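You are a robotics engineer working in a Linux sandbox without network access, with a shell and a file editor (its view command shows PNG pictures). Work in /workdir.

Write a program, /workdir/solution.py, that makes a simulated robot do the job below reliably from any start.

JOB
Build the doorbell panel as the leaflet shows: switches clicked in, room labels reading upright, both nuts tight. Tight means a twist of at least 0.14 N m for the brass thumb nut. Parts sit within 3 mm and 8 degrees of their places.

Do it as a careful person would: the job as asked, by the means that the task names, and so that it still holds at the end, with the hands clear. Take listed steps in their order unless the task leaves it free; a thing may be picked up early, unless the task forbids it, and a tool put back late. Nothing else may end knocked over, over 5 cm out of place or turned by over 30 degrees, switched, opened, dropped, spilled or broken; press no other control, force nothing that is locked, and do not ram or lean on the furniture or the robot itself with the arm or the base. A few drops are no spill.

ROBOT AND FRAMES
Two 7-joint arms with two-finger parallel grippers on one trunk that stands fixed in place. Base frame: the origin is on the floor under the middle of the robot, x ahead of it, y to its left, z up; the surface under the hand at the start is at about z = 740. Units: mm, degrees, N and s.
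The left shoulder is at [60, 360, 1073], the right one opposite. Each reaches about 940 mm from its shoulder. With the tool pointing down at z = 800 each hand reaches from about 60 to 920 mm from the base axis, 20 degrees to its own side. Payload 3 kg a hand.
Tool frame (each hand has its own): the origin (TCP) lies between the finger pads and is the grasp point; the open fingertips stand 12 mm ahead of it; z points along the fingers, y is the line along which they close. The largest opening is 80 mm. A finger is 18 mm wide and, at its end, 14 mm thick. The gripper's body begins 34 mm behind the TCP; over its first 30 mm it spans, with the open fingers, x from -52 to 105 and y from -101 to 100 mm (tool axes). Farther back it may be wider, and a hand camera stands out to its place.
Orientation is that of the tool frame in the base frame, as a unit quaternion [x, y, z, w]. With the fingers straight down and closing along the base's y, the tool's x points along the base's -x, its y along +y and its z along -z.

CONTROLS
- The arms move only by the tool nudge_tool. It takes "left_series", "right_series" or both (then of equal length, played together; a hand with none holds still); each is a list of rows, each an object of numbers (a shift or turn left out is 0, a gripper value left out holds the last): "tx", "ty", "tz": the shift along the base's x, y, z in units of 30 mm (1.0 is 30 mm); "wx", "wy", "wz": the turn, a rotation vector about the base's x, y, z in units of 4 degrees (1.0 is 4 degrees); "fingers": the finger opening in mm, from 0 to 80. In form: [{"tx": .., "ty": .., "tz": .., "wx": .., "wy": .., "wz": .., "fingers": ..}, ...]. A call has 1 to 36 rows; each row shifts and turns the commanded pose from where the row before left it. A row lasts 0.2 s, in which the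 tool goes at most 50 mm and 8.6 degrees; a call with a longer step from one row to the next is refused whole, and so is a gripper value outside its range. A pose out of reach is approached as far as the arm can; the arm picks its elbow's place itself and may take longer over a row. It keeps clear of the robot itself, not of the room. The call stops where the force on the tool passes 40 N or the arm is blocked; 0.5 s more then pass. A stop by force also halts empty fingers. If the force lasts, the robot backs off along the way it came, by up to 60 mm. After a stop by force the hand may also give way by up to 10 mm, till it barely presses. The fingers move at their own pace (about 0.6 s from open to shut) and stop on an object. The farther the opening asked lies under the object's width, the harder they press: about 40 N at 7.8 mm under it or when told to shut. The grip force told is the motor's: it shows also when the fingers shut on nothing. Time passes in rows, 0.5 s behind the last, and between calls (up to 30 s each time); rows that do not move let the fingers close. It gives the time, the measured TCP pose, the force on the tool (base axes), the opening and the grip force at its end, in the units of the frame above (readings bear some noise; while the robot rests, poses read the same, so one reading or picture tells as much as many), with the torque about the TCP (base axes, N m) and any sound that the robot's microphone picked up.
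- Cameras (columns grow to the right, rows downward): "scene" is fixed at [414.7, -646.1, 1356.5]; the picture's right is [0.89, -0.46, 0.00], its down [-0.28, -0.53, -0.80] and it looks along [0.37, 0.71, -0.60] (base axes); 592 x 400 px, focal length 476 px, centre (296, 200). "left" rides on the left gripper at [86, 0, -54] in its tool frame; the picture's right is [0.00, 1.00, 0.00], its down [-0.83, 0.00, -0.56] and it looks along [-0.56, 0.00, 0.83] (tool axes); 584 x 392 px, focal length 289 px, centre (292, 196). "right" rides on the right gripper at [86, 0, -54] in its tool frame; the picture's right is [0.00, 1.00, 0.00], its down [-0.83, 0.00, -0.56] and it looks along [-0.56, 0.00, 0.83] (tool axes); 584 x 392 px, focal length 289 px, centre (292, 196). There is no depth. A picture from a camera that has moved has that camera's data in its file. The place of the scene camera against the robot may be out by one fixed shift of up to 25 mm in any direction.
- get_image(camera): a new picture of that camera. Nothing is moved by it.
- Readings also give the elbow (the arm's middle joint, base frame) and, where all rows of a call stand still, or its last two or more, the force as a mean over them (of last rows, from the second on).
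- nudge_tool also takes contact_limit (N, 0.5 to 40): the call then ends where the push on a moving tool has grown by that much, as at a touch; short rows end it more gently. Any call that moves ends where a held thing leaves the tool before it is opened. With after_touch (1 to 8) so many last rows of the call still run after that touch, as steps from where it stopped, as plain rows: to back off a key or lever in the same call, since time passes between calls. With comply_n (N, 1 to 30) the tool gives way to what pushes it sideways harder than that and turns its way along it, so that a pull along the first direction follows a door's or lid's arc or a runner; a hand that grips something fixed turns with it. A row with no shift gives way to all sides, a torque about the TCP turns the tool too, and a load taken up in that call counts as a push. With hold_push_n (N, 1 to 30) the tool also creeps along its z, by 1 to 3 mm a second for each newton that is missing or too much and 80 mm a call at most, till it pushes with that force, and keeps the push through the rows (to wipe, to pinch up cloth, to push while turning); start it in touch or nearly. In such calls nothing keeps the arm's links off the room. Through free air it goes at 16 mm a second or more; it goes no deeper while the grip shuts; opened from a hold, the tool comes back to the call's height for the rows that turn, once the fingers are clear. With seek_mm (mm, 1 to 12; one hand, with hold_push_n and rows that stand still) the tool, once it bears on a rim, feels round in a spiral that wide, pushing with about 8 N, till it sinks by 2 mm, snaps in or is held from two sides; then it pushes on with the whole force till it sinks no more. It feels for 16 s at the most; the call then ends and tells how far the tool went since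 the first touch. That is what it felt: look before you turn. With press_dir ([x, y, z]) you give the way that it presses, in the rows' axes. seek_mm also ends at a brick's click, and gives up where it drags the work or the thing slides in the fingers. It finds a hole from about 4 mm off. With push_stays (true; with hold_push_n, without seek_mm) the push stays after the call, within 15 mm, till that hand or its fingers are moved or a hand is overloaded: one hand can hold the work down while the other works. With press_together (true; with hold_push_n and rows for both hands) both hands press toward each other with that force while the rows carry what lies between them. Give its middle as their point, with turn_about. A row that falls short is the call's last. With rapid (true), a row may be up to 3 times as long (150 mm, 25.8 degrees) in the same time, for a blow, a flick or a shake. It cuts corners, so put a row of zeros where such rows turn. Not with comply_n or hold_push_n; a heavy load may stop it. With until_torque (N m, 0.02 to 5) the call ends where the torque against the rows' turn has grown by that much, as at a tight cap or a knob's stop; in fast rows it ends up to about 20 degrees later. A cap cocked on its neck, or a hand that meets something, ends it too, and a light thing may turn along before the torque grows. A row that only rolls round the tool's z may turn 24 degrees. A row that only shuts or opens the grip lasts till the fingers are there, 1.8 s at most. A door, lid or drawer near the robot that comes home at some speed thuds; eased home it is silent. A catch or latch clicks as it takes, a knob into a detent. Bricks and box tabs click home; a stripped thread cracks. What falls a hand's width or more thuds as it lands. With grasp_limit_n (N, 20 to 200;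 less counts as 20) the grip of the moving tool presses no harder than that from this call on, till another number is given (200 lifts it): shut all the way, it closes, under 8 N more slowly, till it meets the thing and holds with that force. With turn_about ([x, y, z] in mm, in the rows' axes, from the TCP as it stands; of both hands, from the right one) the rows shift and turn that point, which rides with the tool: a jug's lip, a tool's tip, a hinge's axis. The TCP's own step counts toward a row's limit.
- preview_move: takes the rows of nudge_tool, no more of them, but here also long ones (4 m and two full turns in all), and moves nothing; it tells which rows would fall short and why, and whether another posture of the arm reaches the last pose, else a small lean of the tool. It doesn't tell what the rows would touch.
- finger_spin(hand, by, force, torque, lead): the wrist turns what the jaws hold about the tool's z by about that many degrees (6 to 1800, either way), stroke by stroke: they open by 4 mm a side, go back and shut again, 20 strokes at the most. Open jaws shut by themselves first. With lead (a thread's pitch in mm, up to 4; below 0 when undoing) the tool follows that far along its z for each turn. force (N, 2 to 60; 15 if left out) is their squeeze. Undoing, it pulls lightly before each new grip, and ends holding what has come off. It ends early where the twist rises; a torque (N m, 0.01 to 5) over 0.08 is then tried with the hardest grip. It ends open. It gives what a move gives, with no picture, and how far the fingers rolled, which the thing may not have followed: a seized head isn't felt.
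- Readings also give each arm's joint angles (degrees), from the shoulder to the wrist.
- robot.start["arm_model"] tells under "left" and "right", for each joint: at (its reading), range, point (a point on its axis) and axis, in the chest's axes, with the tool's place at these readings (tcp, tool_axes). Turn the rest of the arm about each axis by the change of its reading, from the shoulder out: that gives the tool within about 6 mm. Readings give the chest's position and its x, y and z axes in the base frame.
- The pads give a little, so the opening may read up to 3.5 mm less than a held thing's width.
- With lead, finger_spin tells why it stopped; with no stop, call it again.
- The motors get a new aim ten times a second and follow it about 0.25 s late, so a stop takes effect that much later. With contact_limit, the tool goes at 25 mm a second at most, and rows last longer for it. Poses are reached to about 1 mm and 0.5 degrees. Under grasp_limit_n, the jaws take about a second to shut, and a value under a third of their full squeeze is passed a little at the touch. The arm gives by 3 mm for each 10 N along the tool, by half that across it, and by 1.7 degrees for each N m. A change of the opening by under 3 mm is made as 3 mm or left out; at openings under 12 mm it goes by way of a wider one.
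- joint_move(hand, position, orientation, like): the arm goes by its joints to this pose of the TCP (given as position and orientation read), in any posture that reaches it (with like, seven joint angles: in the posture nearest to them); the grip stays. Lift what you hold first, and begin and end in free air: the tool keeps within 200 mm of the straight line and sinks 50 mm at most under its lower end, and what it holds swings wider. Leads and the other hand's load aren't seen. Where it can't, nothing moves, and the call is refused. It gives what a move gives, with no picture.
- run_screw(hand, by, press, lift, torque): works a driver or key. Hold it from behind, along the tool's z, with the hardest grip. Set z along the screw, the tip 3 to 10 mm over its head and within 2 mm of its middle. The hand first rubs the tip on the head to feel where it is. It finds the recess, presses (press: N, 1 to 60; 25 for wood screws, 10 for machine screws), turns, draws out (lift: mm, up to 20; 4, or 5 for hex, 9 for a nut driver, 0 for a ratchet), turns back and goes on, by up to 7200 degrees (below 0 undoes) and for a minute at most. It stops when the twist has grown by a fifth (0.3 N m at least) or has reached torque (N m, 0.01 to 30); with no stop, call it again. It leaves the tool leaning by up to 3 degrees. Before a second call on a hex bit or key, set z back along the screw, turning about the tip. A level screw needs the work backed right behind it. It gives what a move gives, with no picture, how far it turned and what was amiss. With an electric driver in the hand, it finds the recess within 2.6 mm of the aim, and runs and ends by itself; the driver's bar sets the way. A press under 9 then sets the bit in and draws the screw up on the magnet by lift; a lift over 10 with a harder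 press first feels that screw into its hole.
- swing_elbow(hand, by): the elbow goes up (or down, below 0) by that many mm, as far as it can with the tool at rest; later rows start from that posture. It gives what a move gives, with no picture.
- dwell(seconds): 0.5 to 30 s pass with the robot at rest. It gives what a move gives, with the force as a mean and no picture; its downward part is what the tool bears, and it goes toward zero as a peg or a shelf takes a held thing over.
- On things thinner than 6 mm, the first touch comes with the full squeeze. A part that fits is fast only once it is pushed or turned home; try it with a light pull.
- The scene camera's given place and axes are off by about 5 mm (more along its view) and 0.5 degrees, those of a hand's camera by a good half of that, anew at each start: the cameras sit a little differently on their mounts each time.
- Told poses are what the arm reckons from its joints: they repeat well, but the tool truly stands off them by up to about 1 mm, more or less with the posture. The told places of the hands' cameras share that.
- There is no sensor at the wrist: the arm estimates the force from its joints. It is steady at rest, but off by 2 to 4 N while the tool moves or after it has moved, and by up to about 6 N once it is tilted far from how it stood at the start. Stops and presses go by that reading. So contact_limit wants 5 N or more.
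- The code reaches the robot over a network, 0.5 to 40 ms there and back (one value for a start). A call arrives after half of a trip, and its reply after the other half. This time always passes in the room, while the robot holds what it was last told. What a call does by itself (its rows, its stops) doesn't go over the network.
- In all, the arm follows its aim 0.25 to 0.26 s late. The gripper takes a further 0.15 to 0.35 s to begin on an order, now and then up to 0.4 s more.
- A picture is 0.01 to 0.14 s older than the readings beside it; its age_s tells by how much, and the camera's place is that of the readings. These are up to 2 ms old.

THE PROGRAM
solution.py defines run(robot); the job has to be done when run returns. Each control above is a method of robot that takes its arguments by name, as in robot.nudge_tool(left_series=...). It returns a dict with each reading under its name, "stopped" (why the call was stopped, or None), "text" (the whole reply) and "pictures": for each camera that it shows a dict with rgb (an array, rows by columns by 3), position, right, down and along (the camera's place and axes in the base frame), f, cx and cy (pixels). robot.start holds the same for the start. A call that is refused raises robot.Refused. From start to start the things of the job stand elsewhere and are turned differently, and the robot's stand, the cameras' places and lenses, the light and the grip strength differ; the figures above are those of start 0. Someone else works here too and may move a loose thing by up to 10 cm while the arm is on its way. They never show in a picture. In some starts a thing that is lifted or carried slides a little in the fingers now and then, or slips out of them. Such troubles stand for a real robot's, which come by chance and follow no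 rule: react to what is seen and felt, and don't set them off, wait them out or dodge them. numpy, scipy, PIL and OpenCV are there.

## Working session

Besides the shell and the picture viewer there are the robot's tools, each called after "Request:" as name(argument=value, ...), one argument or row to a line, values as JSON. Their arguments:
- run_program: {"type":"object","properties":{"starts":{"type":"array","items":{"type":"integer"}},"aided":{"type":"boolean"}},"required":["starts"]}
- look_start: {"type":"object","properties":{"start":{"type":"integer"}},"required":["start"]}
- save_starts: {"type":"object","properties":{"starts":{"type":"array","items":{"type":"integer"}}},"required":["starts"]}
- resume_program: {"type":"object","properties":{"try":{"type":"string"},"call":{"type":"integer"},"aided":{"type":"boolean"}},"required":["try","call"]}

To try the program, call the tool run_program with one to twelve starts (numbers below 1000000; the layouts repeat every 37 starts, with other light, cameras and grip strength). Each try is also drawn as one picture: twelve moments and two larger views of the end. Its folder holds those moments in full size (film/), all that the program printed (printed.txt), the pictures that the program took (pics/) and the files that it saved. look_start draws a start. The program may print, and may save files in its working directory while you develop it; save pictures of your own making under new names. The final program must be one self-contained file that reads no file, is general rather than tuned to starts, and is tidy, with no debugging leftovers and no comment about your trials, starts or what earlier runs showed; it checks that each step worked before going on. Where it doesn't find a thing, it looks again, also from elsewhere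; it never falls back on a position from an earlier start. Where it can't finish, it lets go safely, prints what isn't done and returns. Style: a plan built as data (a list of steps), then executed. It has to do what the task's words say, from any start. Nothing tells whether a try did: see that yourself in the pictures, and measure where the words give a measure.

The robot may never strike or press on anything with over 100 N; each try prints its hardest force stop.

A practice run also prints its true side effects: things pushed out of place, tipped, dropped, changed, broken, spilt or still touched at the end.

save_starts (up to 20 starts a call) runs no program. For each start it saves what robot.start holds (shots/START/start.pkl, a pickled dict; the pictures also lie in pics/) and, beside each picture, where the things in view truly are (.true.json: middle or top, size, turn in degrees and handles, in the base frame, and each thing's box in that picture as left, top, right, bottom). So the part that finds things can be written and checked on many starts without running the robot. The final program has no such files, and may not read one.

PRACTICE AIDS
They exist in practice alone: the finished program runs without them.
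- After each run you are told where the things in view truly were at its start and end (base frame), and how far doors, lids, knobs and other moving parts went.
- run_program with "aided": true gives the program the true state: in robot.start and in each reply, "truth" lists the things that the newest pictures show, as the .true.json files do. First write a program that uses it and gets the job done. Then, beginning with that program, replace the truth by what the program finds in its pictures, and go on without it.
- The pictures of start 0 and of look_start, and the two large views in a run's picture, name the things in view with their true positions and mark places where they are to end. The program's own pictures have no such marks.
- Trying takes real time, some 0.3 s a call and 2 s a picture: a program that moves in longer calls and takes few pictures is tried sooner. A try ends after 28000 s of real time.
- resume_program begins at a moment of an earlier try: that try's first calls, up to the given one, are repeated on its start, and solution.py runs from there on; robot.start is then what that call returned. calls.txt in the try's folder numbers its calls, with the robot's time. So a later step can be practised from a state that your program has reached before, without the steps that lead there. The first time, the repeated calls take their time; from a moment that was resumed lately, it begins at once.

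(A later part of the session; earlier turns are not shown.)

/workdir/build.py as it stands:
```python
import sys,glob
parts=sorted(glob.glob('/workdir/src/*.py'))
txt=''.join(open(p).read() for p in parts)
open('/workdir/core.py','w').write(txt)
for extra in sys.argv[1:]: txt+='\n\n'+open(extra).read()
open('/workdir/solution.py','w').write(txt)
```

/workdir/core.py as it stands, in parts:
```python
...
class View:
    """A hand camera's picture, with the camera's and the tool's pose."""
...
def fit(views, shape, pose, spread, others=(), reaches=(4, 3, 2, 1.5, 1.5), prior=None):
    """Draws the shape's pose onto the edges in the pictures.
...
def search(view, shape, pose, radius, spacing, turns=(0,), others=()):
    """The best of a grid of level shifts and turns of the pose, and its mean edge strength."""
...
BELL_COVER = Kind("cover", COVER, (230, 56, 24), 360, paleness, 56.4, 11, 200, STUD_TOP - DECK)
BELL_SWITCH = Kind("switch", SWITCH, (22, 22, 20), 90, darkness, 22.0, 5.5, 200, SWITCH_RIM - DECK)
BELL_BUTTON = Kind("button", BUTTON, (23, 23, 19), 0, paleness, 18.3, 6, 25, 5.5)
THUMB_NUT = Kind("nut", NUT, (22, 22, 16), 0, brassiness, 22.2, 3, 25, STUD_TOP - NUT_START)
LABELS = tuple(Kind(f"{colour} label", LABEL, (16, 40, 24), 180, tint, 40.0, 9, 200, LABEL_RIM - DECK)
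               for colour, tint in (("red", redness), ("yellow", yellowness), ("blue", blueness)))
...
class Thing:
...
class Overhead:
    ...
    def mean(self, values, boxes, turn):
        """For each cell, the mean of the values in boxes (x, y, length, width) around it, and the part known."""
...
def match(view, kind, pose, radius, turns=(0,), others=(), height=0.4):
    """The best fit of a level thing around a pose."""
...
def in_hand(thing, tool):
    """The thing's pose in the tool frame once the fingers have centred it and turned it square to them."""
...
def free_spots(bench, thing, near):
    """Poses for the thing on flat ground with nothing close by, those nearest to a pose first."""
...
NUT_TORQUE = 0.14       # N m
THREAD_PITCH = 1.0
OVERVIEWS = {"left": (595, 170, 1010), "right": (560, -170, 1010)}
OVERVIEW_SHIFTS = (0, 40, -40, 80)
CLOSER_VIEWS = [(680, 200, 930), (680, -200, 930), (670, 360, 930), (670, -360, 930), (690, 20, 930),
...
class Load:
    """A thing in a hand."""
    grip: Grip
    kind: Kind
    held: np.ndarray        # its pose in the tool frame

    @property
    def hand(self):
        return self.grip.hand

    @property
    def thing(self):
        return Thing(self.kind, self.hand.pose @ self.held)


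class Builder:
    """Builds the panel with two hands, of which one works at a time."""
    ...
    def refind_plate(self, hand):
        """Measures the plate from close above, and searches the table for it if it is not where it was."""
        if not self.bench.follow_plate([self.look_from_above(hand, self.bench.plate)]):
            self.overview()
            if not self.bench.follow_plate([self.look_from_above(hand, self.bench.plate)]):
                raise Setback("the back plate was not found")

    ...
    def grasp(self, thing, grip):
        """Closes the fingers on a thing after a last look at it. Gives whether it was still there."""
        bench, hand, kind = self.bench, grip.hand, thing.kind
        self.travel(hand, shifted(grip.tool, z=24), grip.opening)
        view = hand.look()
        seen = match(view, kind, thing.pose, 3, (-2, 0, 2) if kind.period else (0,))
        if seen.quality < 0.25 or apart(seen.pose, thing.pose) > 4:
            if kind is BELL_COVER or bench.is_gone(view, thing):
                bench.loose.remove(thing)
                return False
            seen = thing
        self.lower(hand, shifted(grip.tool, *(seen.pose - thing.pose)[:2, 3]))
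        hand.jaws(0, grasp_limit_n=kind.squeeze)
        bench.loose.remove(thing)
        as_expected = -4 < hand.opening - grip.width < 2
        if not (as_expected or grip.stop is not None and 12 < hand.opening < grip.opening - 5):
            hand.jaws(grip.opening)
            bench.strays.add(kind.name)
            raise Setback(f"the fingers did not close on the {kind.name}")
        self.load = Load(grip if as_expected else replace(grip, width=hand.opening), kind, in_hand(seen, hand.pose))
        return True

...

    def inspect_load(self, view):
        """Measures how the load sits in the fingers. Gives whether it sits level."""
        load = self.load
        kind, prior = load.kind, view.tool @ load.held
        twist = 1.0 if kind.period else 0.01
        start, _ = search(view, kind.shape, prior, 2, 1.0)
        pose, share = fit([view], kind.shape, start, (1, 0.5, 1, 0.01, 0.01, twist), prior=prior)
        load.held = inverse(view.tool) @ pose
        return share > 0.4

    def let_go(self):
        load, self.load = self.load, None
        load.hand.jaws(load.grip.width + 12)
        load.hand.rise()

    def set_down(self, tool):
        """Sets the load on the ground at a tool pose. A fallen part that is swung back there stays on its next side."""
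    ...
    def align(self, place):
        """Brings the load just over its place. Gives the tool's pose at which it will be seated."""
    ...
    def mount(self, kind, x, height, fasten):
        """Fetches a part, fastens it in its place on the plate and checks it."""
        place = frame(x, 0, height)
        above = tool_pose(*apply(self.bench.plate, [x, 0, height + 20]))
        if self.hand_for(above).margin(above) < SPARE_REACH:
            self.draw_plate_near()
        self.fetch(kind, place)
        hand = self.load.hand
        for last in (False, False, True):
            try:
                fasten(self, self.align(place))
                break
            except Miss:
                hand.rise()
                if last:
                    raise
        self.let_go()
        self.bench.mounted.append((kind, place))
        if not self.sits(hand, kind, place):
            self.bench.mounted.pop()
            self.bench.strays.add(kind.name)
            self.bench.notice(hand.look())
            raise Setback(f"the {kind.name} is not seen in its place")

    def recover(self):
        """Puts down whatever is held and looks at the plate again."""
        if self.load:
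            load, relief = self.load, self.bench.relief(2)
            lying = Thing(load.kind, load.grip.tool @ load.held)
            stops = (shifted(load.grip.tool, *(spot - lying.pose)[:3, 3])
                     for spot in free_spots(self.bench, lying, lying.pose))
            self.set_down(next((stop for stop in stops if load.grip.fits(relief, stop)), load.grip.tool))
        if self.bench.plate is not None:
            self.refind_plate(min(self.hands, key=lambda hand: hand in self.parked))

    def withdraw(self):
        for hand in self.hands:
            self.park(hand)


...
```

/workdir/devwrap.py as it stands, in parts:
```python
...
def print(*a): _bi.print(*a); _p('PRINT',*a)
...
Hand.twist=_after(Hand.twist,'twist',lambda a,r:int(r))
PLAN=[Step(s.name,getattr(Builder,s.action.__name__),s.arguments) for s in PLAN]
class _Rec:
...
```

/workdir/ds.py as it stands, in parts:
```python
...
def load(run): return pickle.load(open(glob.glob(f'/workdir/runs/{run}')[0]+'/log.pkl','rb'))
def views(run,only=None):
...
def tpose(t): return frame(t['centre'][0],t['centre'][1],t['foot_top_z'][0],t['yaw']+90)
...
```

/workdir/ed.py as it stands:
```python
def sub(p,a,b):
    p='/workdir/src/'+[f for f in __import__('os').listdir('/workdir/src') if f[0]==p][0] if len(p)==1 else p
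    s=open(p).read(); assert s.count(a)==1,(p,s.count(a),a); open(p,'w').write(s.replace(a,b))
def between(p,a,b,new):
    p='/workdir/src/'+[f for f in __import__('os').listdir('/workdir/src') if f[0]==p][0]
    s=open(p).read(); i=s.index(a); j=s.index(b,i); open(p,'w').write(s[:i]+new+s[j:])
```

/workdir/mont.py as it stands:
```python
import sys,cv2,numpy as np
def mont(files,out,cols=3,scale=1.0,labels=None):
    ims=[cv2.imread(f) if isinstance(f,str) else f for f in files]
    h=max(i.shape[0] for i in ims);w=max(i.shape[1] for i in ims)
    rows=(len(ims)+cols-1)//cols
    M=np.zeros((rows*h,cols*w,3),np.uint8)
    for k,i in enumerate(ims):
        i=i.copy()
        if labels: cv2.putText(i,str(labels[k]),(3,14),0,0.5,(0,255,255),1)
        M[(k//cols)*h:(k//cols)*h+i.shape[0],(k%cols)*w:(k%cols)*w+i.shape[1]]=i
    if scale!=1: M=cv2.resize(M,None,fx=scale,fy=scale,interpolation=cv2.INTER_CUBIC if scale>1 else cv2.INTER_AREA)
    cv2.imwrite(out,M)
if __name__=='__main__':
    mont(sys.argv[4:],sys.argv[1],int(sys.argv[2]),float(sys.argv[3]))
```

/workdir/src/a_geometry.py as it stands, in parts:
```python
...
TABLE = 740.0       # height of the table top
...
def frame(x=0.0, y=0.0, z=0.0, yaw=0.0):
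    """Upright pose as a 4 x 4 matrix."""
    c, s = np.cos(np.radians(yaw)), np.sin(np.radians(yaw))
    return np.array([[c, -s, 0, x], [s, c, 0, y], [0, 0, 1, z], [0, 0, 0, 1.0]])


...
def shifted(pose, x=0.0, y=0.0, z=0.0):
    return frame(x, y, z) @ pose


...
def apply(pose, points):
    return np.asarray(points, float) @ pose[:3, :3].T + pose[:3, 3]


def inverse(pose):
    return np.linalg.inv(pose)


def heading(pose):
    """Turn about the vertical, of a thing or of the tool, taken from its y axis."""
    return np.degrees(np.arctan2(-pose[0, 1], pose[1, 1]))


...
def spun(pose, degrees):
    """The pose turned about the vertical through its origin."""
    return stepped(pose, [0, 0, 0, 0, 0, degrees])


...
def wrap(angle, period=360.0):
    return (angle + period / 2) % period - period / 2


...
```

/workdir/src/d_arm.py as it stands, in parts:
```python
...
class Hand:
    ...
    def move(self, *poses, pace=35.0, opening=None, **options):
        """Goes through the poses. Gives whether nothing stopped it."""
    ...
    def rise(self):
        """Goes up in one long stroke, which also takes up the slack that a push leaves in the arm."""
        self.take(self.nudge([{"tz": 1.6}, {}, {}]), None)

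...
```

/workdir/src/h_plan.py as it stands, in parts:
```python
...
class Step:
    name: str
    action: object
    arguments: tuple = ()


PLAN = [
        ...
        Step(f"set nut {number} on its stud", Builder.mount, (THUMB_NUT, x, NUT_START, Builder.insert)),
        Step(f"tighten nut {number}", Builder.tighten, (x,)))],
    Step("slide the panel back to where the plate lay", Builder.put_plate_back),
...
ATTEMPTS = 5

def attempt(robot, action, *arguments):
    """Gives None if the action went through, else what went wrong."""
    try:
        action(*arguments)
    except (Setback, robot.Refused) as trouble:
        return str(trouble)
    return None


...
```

```bash
cd /workdir; cat > t21.py <<'EOF'
# collects in-hand views with grasp prior and truth
from ds import *
import sys
KN={'switch':BELL_SWITCH,'button':BELL_BUTTON,'nut':THUMB_NUT,'cover':BELL_COVER,'red':LABELS[0],'yellow':LABELS[1],'blue':LABELS[2]}
out=[]
for d in sorted(glob.glob('runs/02[02]_*')):
    run=d.split('/')[1]; items={}; n=0
    for l in open(d+'/trace.txt'):
        m=re.match(r'   #(\d+) look',l)
        if m: n=int(m[1])
        if l.startswith('> mount'): kind=l.split()[2]
        if l.startswith('     grasp') and 'held' in l: g=np.array(re.search(r'held\((.*?)\)',l)[1].split(),float); k=0
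        if l.startswith('     inspect_load'): items[n]=(kind,g,k); k+=1
    for i,s,v,tr in views(run,only=set(items)):
        kind,g,k=items[i]
        c=[t for t in tr if kind in t['name'] and 'tray' not in t['name'] and np.hypot(*(t['centre'][:2]-v.tool[:2,3]))<(70 if kind=='cover' else 14)]
        if not c: continue
        t=max(c,key=lambda t:t['foot_top_z'][0])
        v.tints={}; rgb=v.rgb
        out.append(dict(run=run,i=i,kind=kind,g=g,k=k,t=t,rgb=cv2.imencode('.png',rgb)[1],f=v.focal,c=v.centre,tool=v.tool,mount=inverse(v.tool)@v.camera,op=v.opening))
pickle.dump(out,open('inhand.pkl','wb')); print(len(out)); print(out[0]['t'],out[0]['g'])
EOF
python3 t21.py
```

```text
215
{'name': 'bell switch', 'centre': [698.0, -66.0, 781.0], 'size': [22.0, 22.0, 20.0], 'yaw': -92.0, 'tilt': 0, 'foot_top_z': [771.0, 791.0]} [ 0.52  0.   17.07 -0.    0.11]
```

```bash
cd /workdir; cat > t22.py <<'EOF'
from ds import *
import sys
KN={'switch':BELL_SWITCH,'button':BELL_BUTTON,'nut':THUMB_NUT,'cover':BELL_COVER,'red':LABELS[0],'yellow':LABELS[1],'blue':LABELS[2]}
D=pickle.load(open('inhand.pkl','rb'))
def mk(e):
    v=View(dict(rgb=cv2.imdecode(e['rgb'],1),f=e['f'],cx=e['c'][0]+.5,cy=e['c'][1]+.5),e['tool'],e['mount'],e['op'])
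    g=e['g']; held=frame(*g[:3])@np.eye(4)
    yaw=heading(e['tool']); P=frame(*apply(e['tool'],g[:3]),yaw)
    k=KN[e['kind']]
    if k.period in(180,360):
        ty=e['t']['yaw']+90
        if k.period==360 and abs(wrap(ty-yaw))>90: P=spun(P,180)
    return v,k,P
if __name__=='__main__':
  for e in D:
    v,k,P=mk(e); t=(inverse(v.tool)@tpose(e['t']))[:3,3]-e['g'][:3]
    if abs(t[0])>1.6 or abs(t[2])>1.6 or e['t']['tilt']: print(e['run'],e['i'],e['kind'],e['k'],t.round(1),e['t']['tilt'])
  T=np.array([(inverse(e['tool'])@tpose(e['t']))[:3,3]-e['g'][:3] for e in D]); print(np.median(T,0),T.std(0))
EOF
python3 t22.py
```

```text
020_start22 205 cover 0 [-0.3 -0.5 -1.8] 0
020_start33 67 switch 0 [1.1 0.1 3. ] 1
020_start33 70 switch 1 [1.2 0.4 3.3] 0
020_start33 167 button 0 [ 1.9 -0.5  1.2] 0
020_start33 169 button 1 [ 1.7 -0.1  1.2] 0
020_start33 184 button 0 [ 2.  -0.2  1. ] 0
020_start4 149 button 0 [ 1.6 -0.3  0.5] 0
020_start4 268 nut 0 [ 1.8 -0.2  0.4] 0
020_start4 275 nut 1 [ 2.4 -0.1 -0.6] 1
020_start4 336 nut 0 [ 1.6 -0.4 -1.3] 0
022_start13 172 button 0 [0.1 0.4 0.4] 1
022_start13 209 nut 0 [0.3 0.4 0.4] 1
022_start27 68 switch 0 [1.9 0.1 0.2] 0
022_start27 71 switch 1 [ 2.5  0.4 -0.6] 0
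022_start27 78 switch 2 [ 2.1 -0.4  0.2] 0
022_start27 166 button 1 [ 2.2 -0.6  0.6] 0
022_start27 173 button 2 [ 2.1 -0.2  0.7] 0
022_start27 193 button 0 [ 1.8 -0.1  0.2] 0
022_start3 67 switch 0 [ 0.7 -0.7  1.3] 1
022_start3 105 yellow 0 [0.4 0.1 2.3] 0
022_start31 98 red 0 [-0.  -0.1  3.4] 0
022_start36 121 blue 0 [-0.4  0.3  2.6] 0
022_start36 123 blue 1 [-0.6 -0.   2.3] 0
022_start5 67 switch 0 [0.2 0.6 0.4] 1
022_start9 138 yellow 0 [-0.5  0.1  3.1] 0
022_start9 145 yellow 1 [ 0.  -0.1  2.5] 0
022_start9 152 yellow 2 [-0.5 -0.2  2.8] 0
022_start9 239 cover 0 [ 0.1 -0.4  4. ] 0
[0.03198387 0.00820173 0.15413596] [0.74137524 0.47320848 0.76213496]
```

```bash
cd /workdir; cat > t23.py <<'EOF'
from t22 import *
def old(v,k,P):
    tw=1.0 if k.period else .01
    s,_=search(v,k.shape,P,2,1.0); return fit([v],k.shape,s,(1,.5,1,.01,.01,tw),prior=P)
def new(v,k,P,sx=.5,pen=.01):
    tw=1.0 if k.period else .01; R=[]
    for slide in (0,-2,2,4,6,8):
        p=shifted(P,z=-slide)
        pose,sh=fit([v],k.shape,search(v,k.shape,p,1,1.0)[0],(sx,.5,1.5,.01,.01,tw),prior=p)
        R.append((sh*search(v,k.shape,pose,0,1.0)[1]*(1-pen*abs(slide)),pose,sh))
    return max(R,key=lambda r:r[0])[1:]
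A=dict(old=old,new=new,new2=lambda v,k,P:new(v,k,P,.25),prior=lambda v,k,P:(P,1))
res={a:[] for a in A}
for e in D:
    v,k,P=mk(e); T=(inverse(v.tool)@tpose(e['t']))[:3,3]; line=''; flag=False
    for a,f in A.items():
        p,sh=f(v,k,P); d=(inverse(v.tool)@p)[:3,3]-T; res[a].append(np.r_[d,sh]); line+=f' {a}({d[0]:.1f},{d[2]:.1f}) {sh:.2f}'
        flag|=a!='prior' and (abs(d[0])>1.9 or abs(d[2])>1.7 or sh<.55)
    if flag: print(e['run'],e['i'],e['kind'],e['k'],line)
K=np.array([e['kind'] if e['kind'] not in('red','yellow','blue') else 'label' for e in D])
for a in A:
    R=np.array(res[a]); print(a,' '.join(f"{k}: x{R[K==k,0].mean():.2f}±{R[K==k,0].std():.2f} z{R[K==k,2].mean():.2f}±{R[K==k,2].std():.2f} |" for k in sorted(set(K))))
EOF
python3 t23.py
```

```text
020_start0 151 button 0  old(2.1,1.1) 0.64 new(0.8,2.5) 0.70 new2(0.6,2.7) 0.70 prior(0.5,-0.3) 1.00
020_start0 170 button 1  old(1.3,1.7) 0.64 new(-0.4,0.4) 0.81 new2(-0.3,0.3) 0.76 prior(-0.3,0.1) 1.00
020_start33 67 switch 0  old(-0.0,-1.9) 0.95 new(-0.7,-1.4) 0.93 new2(-1.0,-1.2) 0.91 prior(-1.1,-3.0) 1.00
020_start33 70 switch 1  old(-0.3,-2.0) 0.99 new(-0.9,-1.6) 0.99 new2(-1.1,-1.4) 0.99 prior(-1.2,-3.3) 1.00
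020_start33 167 button 0  old(-0.8,0.1) 0.63 new(-1.7,-1.7) 0.89 new2(-1.9,-1.6) 0.89 prior(-1.9,-1.2) 1.00
020_start33 169 button 1  old(-0.7,0.2) 0.62 new(-1.3,-1.9) 0.86 new2(-1.6,-1.7) 0.82 prior(-1.7,-1.2) 1.00
020_start33 184 button 0  old(-1.7,-1.8) 0.93 new(-1.7,-1.8) 0.95 new2(-2.0,-1.5) 0.86 prior(-2.0,-1.0) 1.00
020_start4 275 nut 1  old(-2.1,0.2) 0.53 new(-2.5,1.1) 0.64 new2(-2.4,0.9) 0.64 prior(-2.4,0.6) 1.00
020_start4 336 nut 0  old(-2.4,0.6) 0.53 new(-1.6,-0.1) 0.58 new2(-1.7,-0.0) 0.58 prior(-1.6,1.3) 1.00
022_start15 144 button 0  old(2.1,0.9) 0.65 new(0.5,-0.4) 0.84 new2(0.7,-0.6) 0.81 prior(0.7,-0.3) 1.00
022_start2 103 yellow 0  old(1.6,-1.7) 0.84 new(1.2,-1.4) 0.81 new2(0.7,-1.0) 0.80 prior(0.6,-0.9) 1.00
022_start2 140 button 0  old(1.0,1.0) 0.65 new(0.1,2.1) 0.71 new2(0.2,2.0) 0.71 prior(0.2,-0.3) 1.00
022_start26 170 button 0  old(1.6,1.5) 0.67 new(0.9,2.2) 0.62 new2(1.1,2.1) 0.62 prior(1.1,0.2) 1.00
022_start27 71 switch 1  old(-1.8,-0.1) 0.77 new(-2.2,0.1) 0.73 new2(-2.4,0.3) 0.71 prior(-2.5,0.6) 1.00
022_start27 78 switch 2  old(-1.8,-0.8) 0.78 new(-2.0,-0.7) 0.75 new2(-2.1,-0.6) 0.75 prior(-2.1,-0.2) 1.00
022_start27 164 button 0  old(0.1,1.0) 0.56 new(-1.0,2.2) 0.62 new2(-1.4,2.7) 0.58 prior(-1.4,0.2) 1.00
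022_start27 166 button 1  old(-0.8,0.4) 0.54 new(-1.9,1.6) 0.56 new2(-2.2,-1.5) 0.76 prior(-2.2,-0.6) 1.00
022_start27 173 button 2  old(-0.9,0.6) 0.52 new(-2.0,1.8) 0.62 new2(-2.1,1.8) 0.62 prior(-2.1,-0.7) 1.00
022_start27 193 button 0  old(0.1,1.0) 0.52 new(-1.8,-0.5) 0.79 new2(-1.8,-0.5) 0.81 prior(-1.8,-0.2) 1.00
022_start3 105 yellow 0  old(0.6,-1.8) 0.86 new(0.1,-1.4) 0.80 new2(-0.2,-1.3) 0.74 prior(-0.4,-2.3) 1.00
022_start3 185 button 0  old(-0.5,1.6) 0.54 new(-1.2,-0.6) 0.91 new2(-1.3,-0.6) 0.91 prior(-1.3,0.1) 1.00
022_start3 237 nut 0  old(-1.9,-1.0) 0.65 new(-1.1,-1.9) 0.67 new2(-1.3,-1.7) 0.63 prior(-1.4,-0.8) 1.00
022_start36 121 blue 0  old(3.1,-2.7) 0.74 new(0.4,0.2) 0.97 new2(0.4,0.1) 0.97 prior(0.4,-2.6) 1.00
022_start9 138 yellow 0  old(1.9,-1.6) 0.78 new(0.5,-0.1) 0.71 new2(0.5,-0.1) 0.70 prior(0.5,-3.1) 1.00
022_start9 152 yellow 2  old(2.1,-1.3) 0.74 new(0.5,0.3) 0.78 new2(0.5,0.4) 0.80 prior(0.5,-2.8) 1.00
022_start9 239 cover 0  old(-1.8,-3.6) 0.34 new(0.5,-0.2) 0.85 new2(0.4,-0.2) 0.86 prior(-0.1,-4.0) 1.00
old button: x-0.06±0.87 z-0.07±0.90 | cover: x0.02±0.70 z-0.31±0.94 | label: x0.55±0.77 z-0.40±0.69 | nut: x-0.11±0.87 z-0.58±0.51 | switch: x0.25±0.68 z-0.36±0.54 |
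new button: x-0.48±0.70 z-0.36±1.02 | cover: x0.16±0.56 z-0.16±0.57 | label: x0.29±0.51 z-0.21±0.51 | nut: x-0.17±0.82 z-0.61±0.54 | switch: x0.15±0.71 z-0.30±0.51 |
new2 button: x-0.50±0.78 z-0.40±1.01 | cover: x0.13±0.56 z-0.13±0.58 | label: x0.16±0.46 z-0.11±0.46 | nut: x-0.29±0.81 z-0.54±0.53 | switch: x0.07±0.73 z-0.24±0.50 |
prior button: x-0.52±0.81 z-0.35±0.40 | cover: x0.10±0.51 z-0.39±1.08 | label: x0.10±0.47 z-0.40±1.00 | nut: x-0.33±0.81 z-0.15±0.44 | switch: x0.03±0.75 z-0.07±0.72 |
```

```bash
cd /workdir; cat > t23.py <<'EOF'
from t22 import *
def new(v,k,P,sx=.5,pen=.01,slides=(0,-2,2,4,6,8),sz=1.5):
    tw=1.0 if k.period else .01; R=[]
    for slide in slides:
        p=shifted(P,z=-slide)
        pose,sh=fit([v],k.shape,search(v,k.shape,p,1,1.0)[0],(sx,.5,sz,.01,.01,tw),prior=p)
        R.append((sh*search(v,k.shape,pose,0,1.0)[1]*(1-pen*abs(pose[2,3]-P[2,3])),pose,sh))
    return max(R,key=lambda r:r[0])[1:]
def new3(v,k,P,pen):
    tw=1.0 if k.period else .01; R=[]
    for slide in (0,-1.5,1.5,3,4.5,6,7.5):
        p=shifted(P,z=-slide)
        pose,sh=fit([v],k.shape,p,(.5,.5,1,.01,.01,tw),reaches=(3,2,1.5,1.5))
        R.append((sh-pen*abs(pose[2,3]-P[2,3]),pose,sh))
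    return max(R,key=lambda r:r[0])[1:]
A=dict(a=lambda v,k,P:new(v,k,P,.5,.04),b=lambda v,k,P:new3(v,k,P,.02),c=lambda v,k,P:new3(v,k,P,.04))
res={a:[] for a in A}
for e in D:
    v,k,P=mk(e); T=(inverse(v.tool)@tpose(e['t']))[:3,3]; line=''; flag=False
    for a,f in A.items():
        p,sh=f(v,k,P); d=(inverse(v.tool)@p)[:3,3]-T; res[a].append(np.r_[d,sh]); line+=f' {a}({d[0]:.1f},{d[2]:.1f}) {sh:.2f}'
        flag|=a!='prior' and (abs(d[0])>1.9 or abs(d[2])>1.7 or sh<.55)
    if flag: print(e['run'],e['i'],e['kind'],e['k'],line)
K=np.array([e['kind'] if e['kind'] not in('red','yellow','blue') else 'label' for e in D])
for a in A:
    R=np.array(res[a]); print(a,' '.join(f"{k}: x{R[K==k,0].mean():.2f}±{R[K==k,0].std():.2f} z{R[K==k,2].mean():.2f}±{R[K==k,2].std():.2f} |" for k in sorted(set(K))))
EOF
python3 t23.py
```

```text
020_start33 167 button 0  a(-1.7,-1.7) 0.89 b(-1.8,-1.7) 0.89 c(-1.8,-1.7) 0.89
020_start33 169 button 1  a(-1.3,-1.9) 0.86 b(-1.3,-1.9) 0.84 c(-1.3,-1.9) 0.84
020_start33 184 button 0  a(-1.7,-1.8) 0.95 b(-1.6,-1.8) 0.95 c(-1.6,-1.8) 0.95
020_start4 268 nut 0  a(-1.5,-0.6) 0.56 b(-1.7,-2.1) 0.52 c(-1.5,-0.5) 0.46
020_start4 275 nut 1  a(-2.5,1.1) 0.64 b(-2.5,1.1) 0.64 c(-2.5,1.1) 0.64
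022_start2 140 button 0  a(0.1,2.1) 0.71 b(0.0,-0.5) 0.90 c(0.0,-0.5) 0.90
022_start27 71 switch 1  a(-2.2,0.1) 0.73 b(-2.2,0.2) 0.73 c(-2.2,0.2) 0.73
022_start27 78 switch 2  a(-2.0,-0.7) 0.75 b(-1.8,-0.8) 0.75 c(-1.8,-0.8) 0.75
022_start27 164 button 0  a(-1.3,2.5) 0.62 b(-1.6,-0.5) 0.72 c(-1.6,-0.5) 0.72
022_start27 166 button 1  a(-2.2,-1.6) 0.73 b(-2.4,-1.3) 0.78 c(-2.4,-1.3) 0.78
022_start27 173 button 2  a(-2.0,1.8) 0.62 b(-2.3,-1.5) 0.70 c(-2.3,-1.5) 0.70
022_start3 237 nut 0  a(-1.1,-1.9) 0.67 b(-1.1,-1.9) 0.64 c(-1.1,-1.9) 0.64
a button: x-0.49±0.72 z-0.53±0.85 | cover: x0.15±0.56 z-0.15±0.57 | label: x0.28±0.51 z-0.20±0.51 | nut: x-0.17±0.82 z-0.61±0.54 | switch: x0.15±0.71 z-0.30±0.51 |
b button: x-0.52±0.75 z-0.67±0.55 | cover: x0.16±0.57 z-0.16±0.56 | label: x0.18±0.49 z-0.02±0.56 | nut: x-0.20±0.84 z-0.62±0.60 | switch: x0.17±0.73 z-0.31±0.52 |
c button: x-0.52±0.75 z-0.67±0.55 | cover: x0.16±0.57 z-0.16±0.56 | label: x0.20±0.48 z-0.04±0.53 | nut: x-0.20±0.83 z-0.55±0.52 | switch: x0.17±0.73 z-0.31±0.52 |
```

```bash
cd /workdir; cat > /tmp/e1.py <<'EOF'
from ed import *
sub('g','''    held: np.ndarray        # its pose in the tool frame

''','''    taken: np.ndarray       # its pose in the tool frame when the fingers closed
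    held: np.ndarray        # and as last seen

''')
sub('g','''        self.load = Load(grip if as_expected else replace(grip, width=hand.opening), kind, in_hand(seen, hand.pose))
''','''        held = in_hand(seen, hand.pose)
        self.load = Load(grip if as_expected else replace(grip, width=hand.opening), kind, held, held)
''')
between('g','    def inspect_load','    def let_go','''    def inspect_load(self, view):
        """Measures how the load sits in the fingers, where it may have slid. Gives whether it sits level."""
        load = self.load
        taken, spread = view.tool @ load.taken, (0.5, 0.5, 1, 0.01, 0.01, 1 if load.kind.period else 0.01)
        fits = [fit([view], load.kind.shape, shifted(taken, z=-slide), spread, reaches=(3, 2, 1.5, 1.5))
                for slide in np.arange(-1.5, 8, 1.5)]
        pose, share = max(fits, key=lambda result: result[1] - 0.03 * abs(result[0][2, 3] - taken[2, 3]))
        load.held = inverse(view.tool) @ pose
        return share > 0.4

''')
sub('g','''        for last in (False, False, True):
            try:
                fasten(self, self.align(place))
                break
            except Miss:
                hand.rise()
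                if last:
                    raise
''','''        for offset in AIM_OFFSETS:
            try:
                fasten(self, self.align(shifted(place, x=offset)))
                break
            except Miss:
                hand.rise()
                if offset == AIM_OFFSETS[-1]:
                    raise
''')
sub('g','''THREAD_PITCH = 1.0
''','''THREAD_PITCH = 1.0
AIM_OFFSETS = (0.0, 1.5, -1.5)      # a hand camera is least sure of a place along its view
''')
between('g','    def recover','    def withdraw','''    def unload(self):
        """Sets the load down on free ground near where it was taken; failing that, on what is right under it."""
        load, relief = self.load, self.bench.relief(2)
        lying = Thing(load.kind, load.grip.tool @ load.held)
        stops = (shifted(load.grip.tool, *(spot - lying.pose)[:3, 3])
                 for spot in free_spots(self.bench, lying, lying.pose))
        try:
            self.set_down(next((stop for stop in stops if load.grip.fits(relief, stop)), load.grip.tool))
        finally:
            if self.load:
                load.hand.move(shifted(load.hand.aim, z=TABLE - load.thing.pose[2, 3]), pace=4, contact_limit=6)
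                self.bench.strays.add(load.kind.name)
                self.let_go()

    def recover(self):
        """Puts down whatever is held and looks at the plate again."""
        if self.load:
            self.unload()
        if self.bench.plate is not None:
            self.refind_plate(min(self.hands, key=lambda hand: hand in self.parked))

''')
sub('h','''    arguments: tuple = ()
''','''    arguments: tuple = ()
    vital: bool = True      # the later steps cannot be done without it
''')
sub('h','Builder.tighten, (x,)))],','Builder.tighten, (x,), vital=False))],')
s=open('src/h_plan.py').read()
s=s[:s.index('def attempt')]+'''def attempt(builder, action, *arguments):
    """Gives None if the action went through, else what went wrong."""
    try:
        action(builder, *arguments)
    except (Setback, builder.robot.Refused, ValueError, cv2.error) as trouble:
        return str(trouble)
    return None


def carry_out(builder, step):
    """Tries a step, a few times at most, till it goes through. Gives whether it did."""
    for _ in range(ATTEMPTS):
        trouble = attempt(builder, step.action, *step.arguments)
        if trouble is None:
            return True
        print(f"{step.name}: {trouble}")
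        attempt(builder, Builder.recover)
    return False


def run(robot):
    builder = Builder(robot)
    undone = [step.name for step in PLAN]
    for step in PLAN:
        if carry_out(builder, step):
            undone.remove(step.name)
        elif step.vital:
            break
    attempt(builder, Builder.withdraw)
    print("Not done: " + "; ".join(undone) if undone else "The doorbell panel is built.")
'''
open('src/h_plan.py','w').write(s)
sub('/workdir/devwrap.py','s.arguments) for s in PLAN]','s.arguments,s.vital) for s in PLAN]')
EOF
PYTHONPATH=/workdir python3 /tmp/e1.py && python3 build.py devwrap.py && python3 -c "import solution; print(len(solution.PLAN))"
```

```text
17
```

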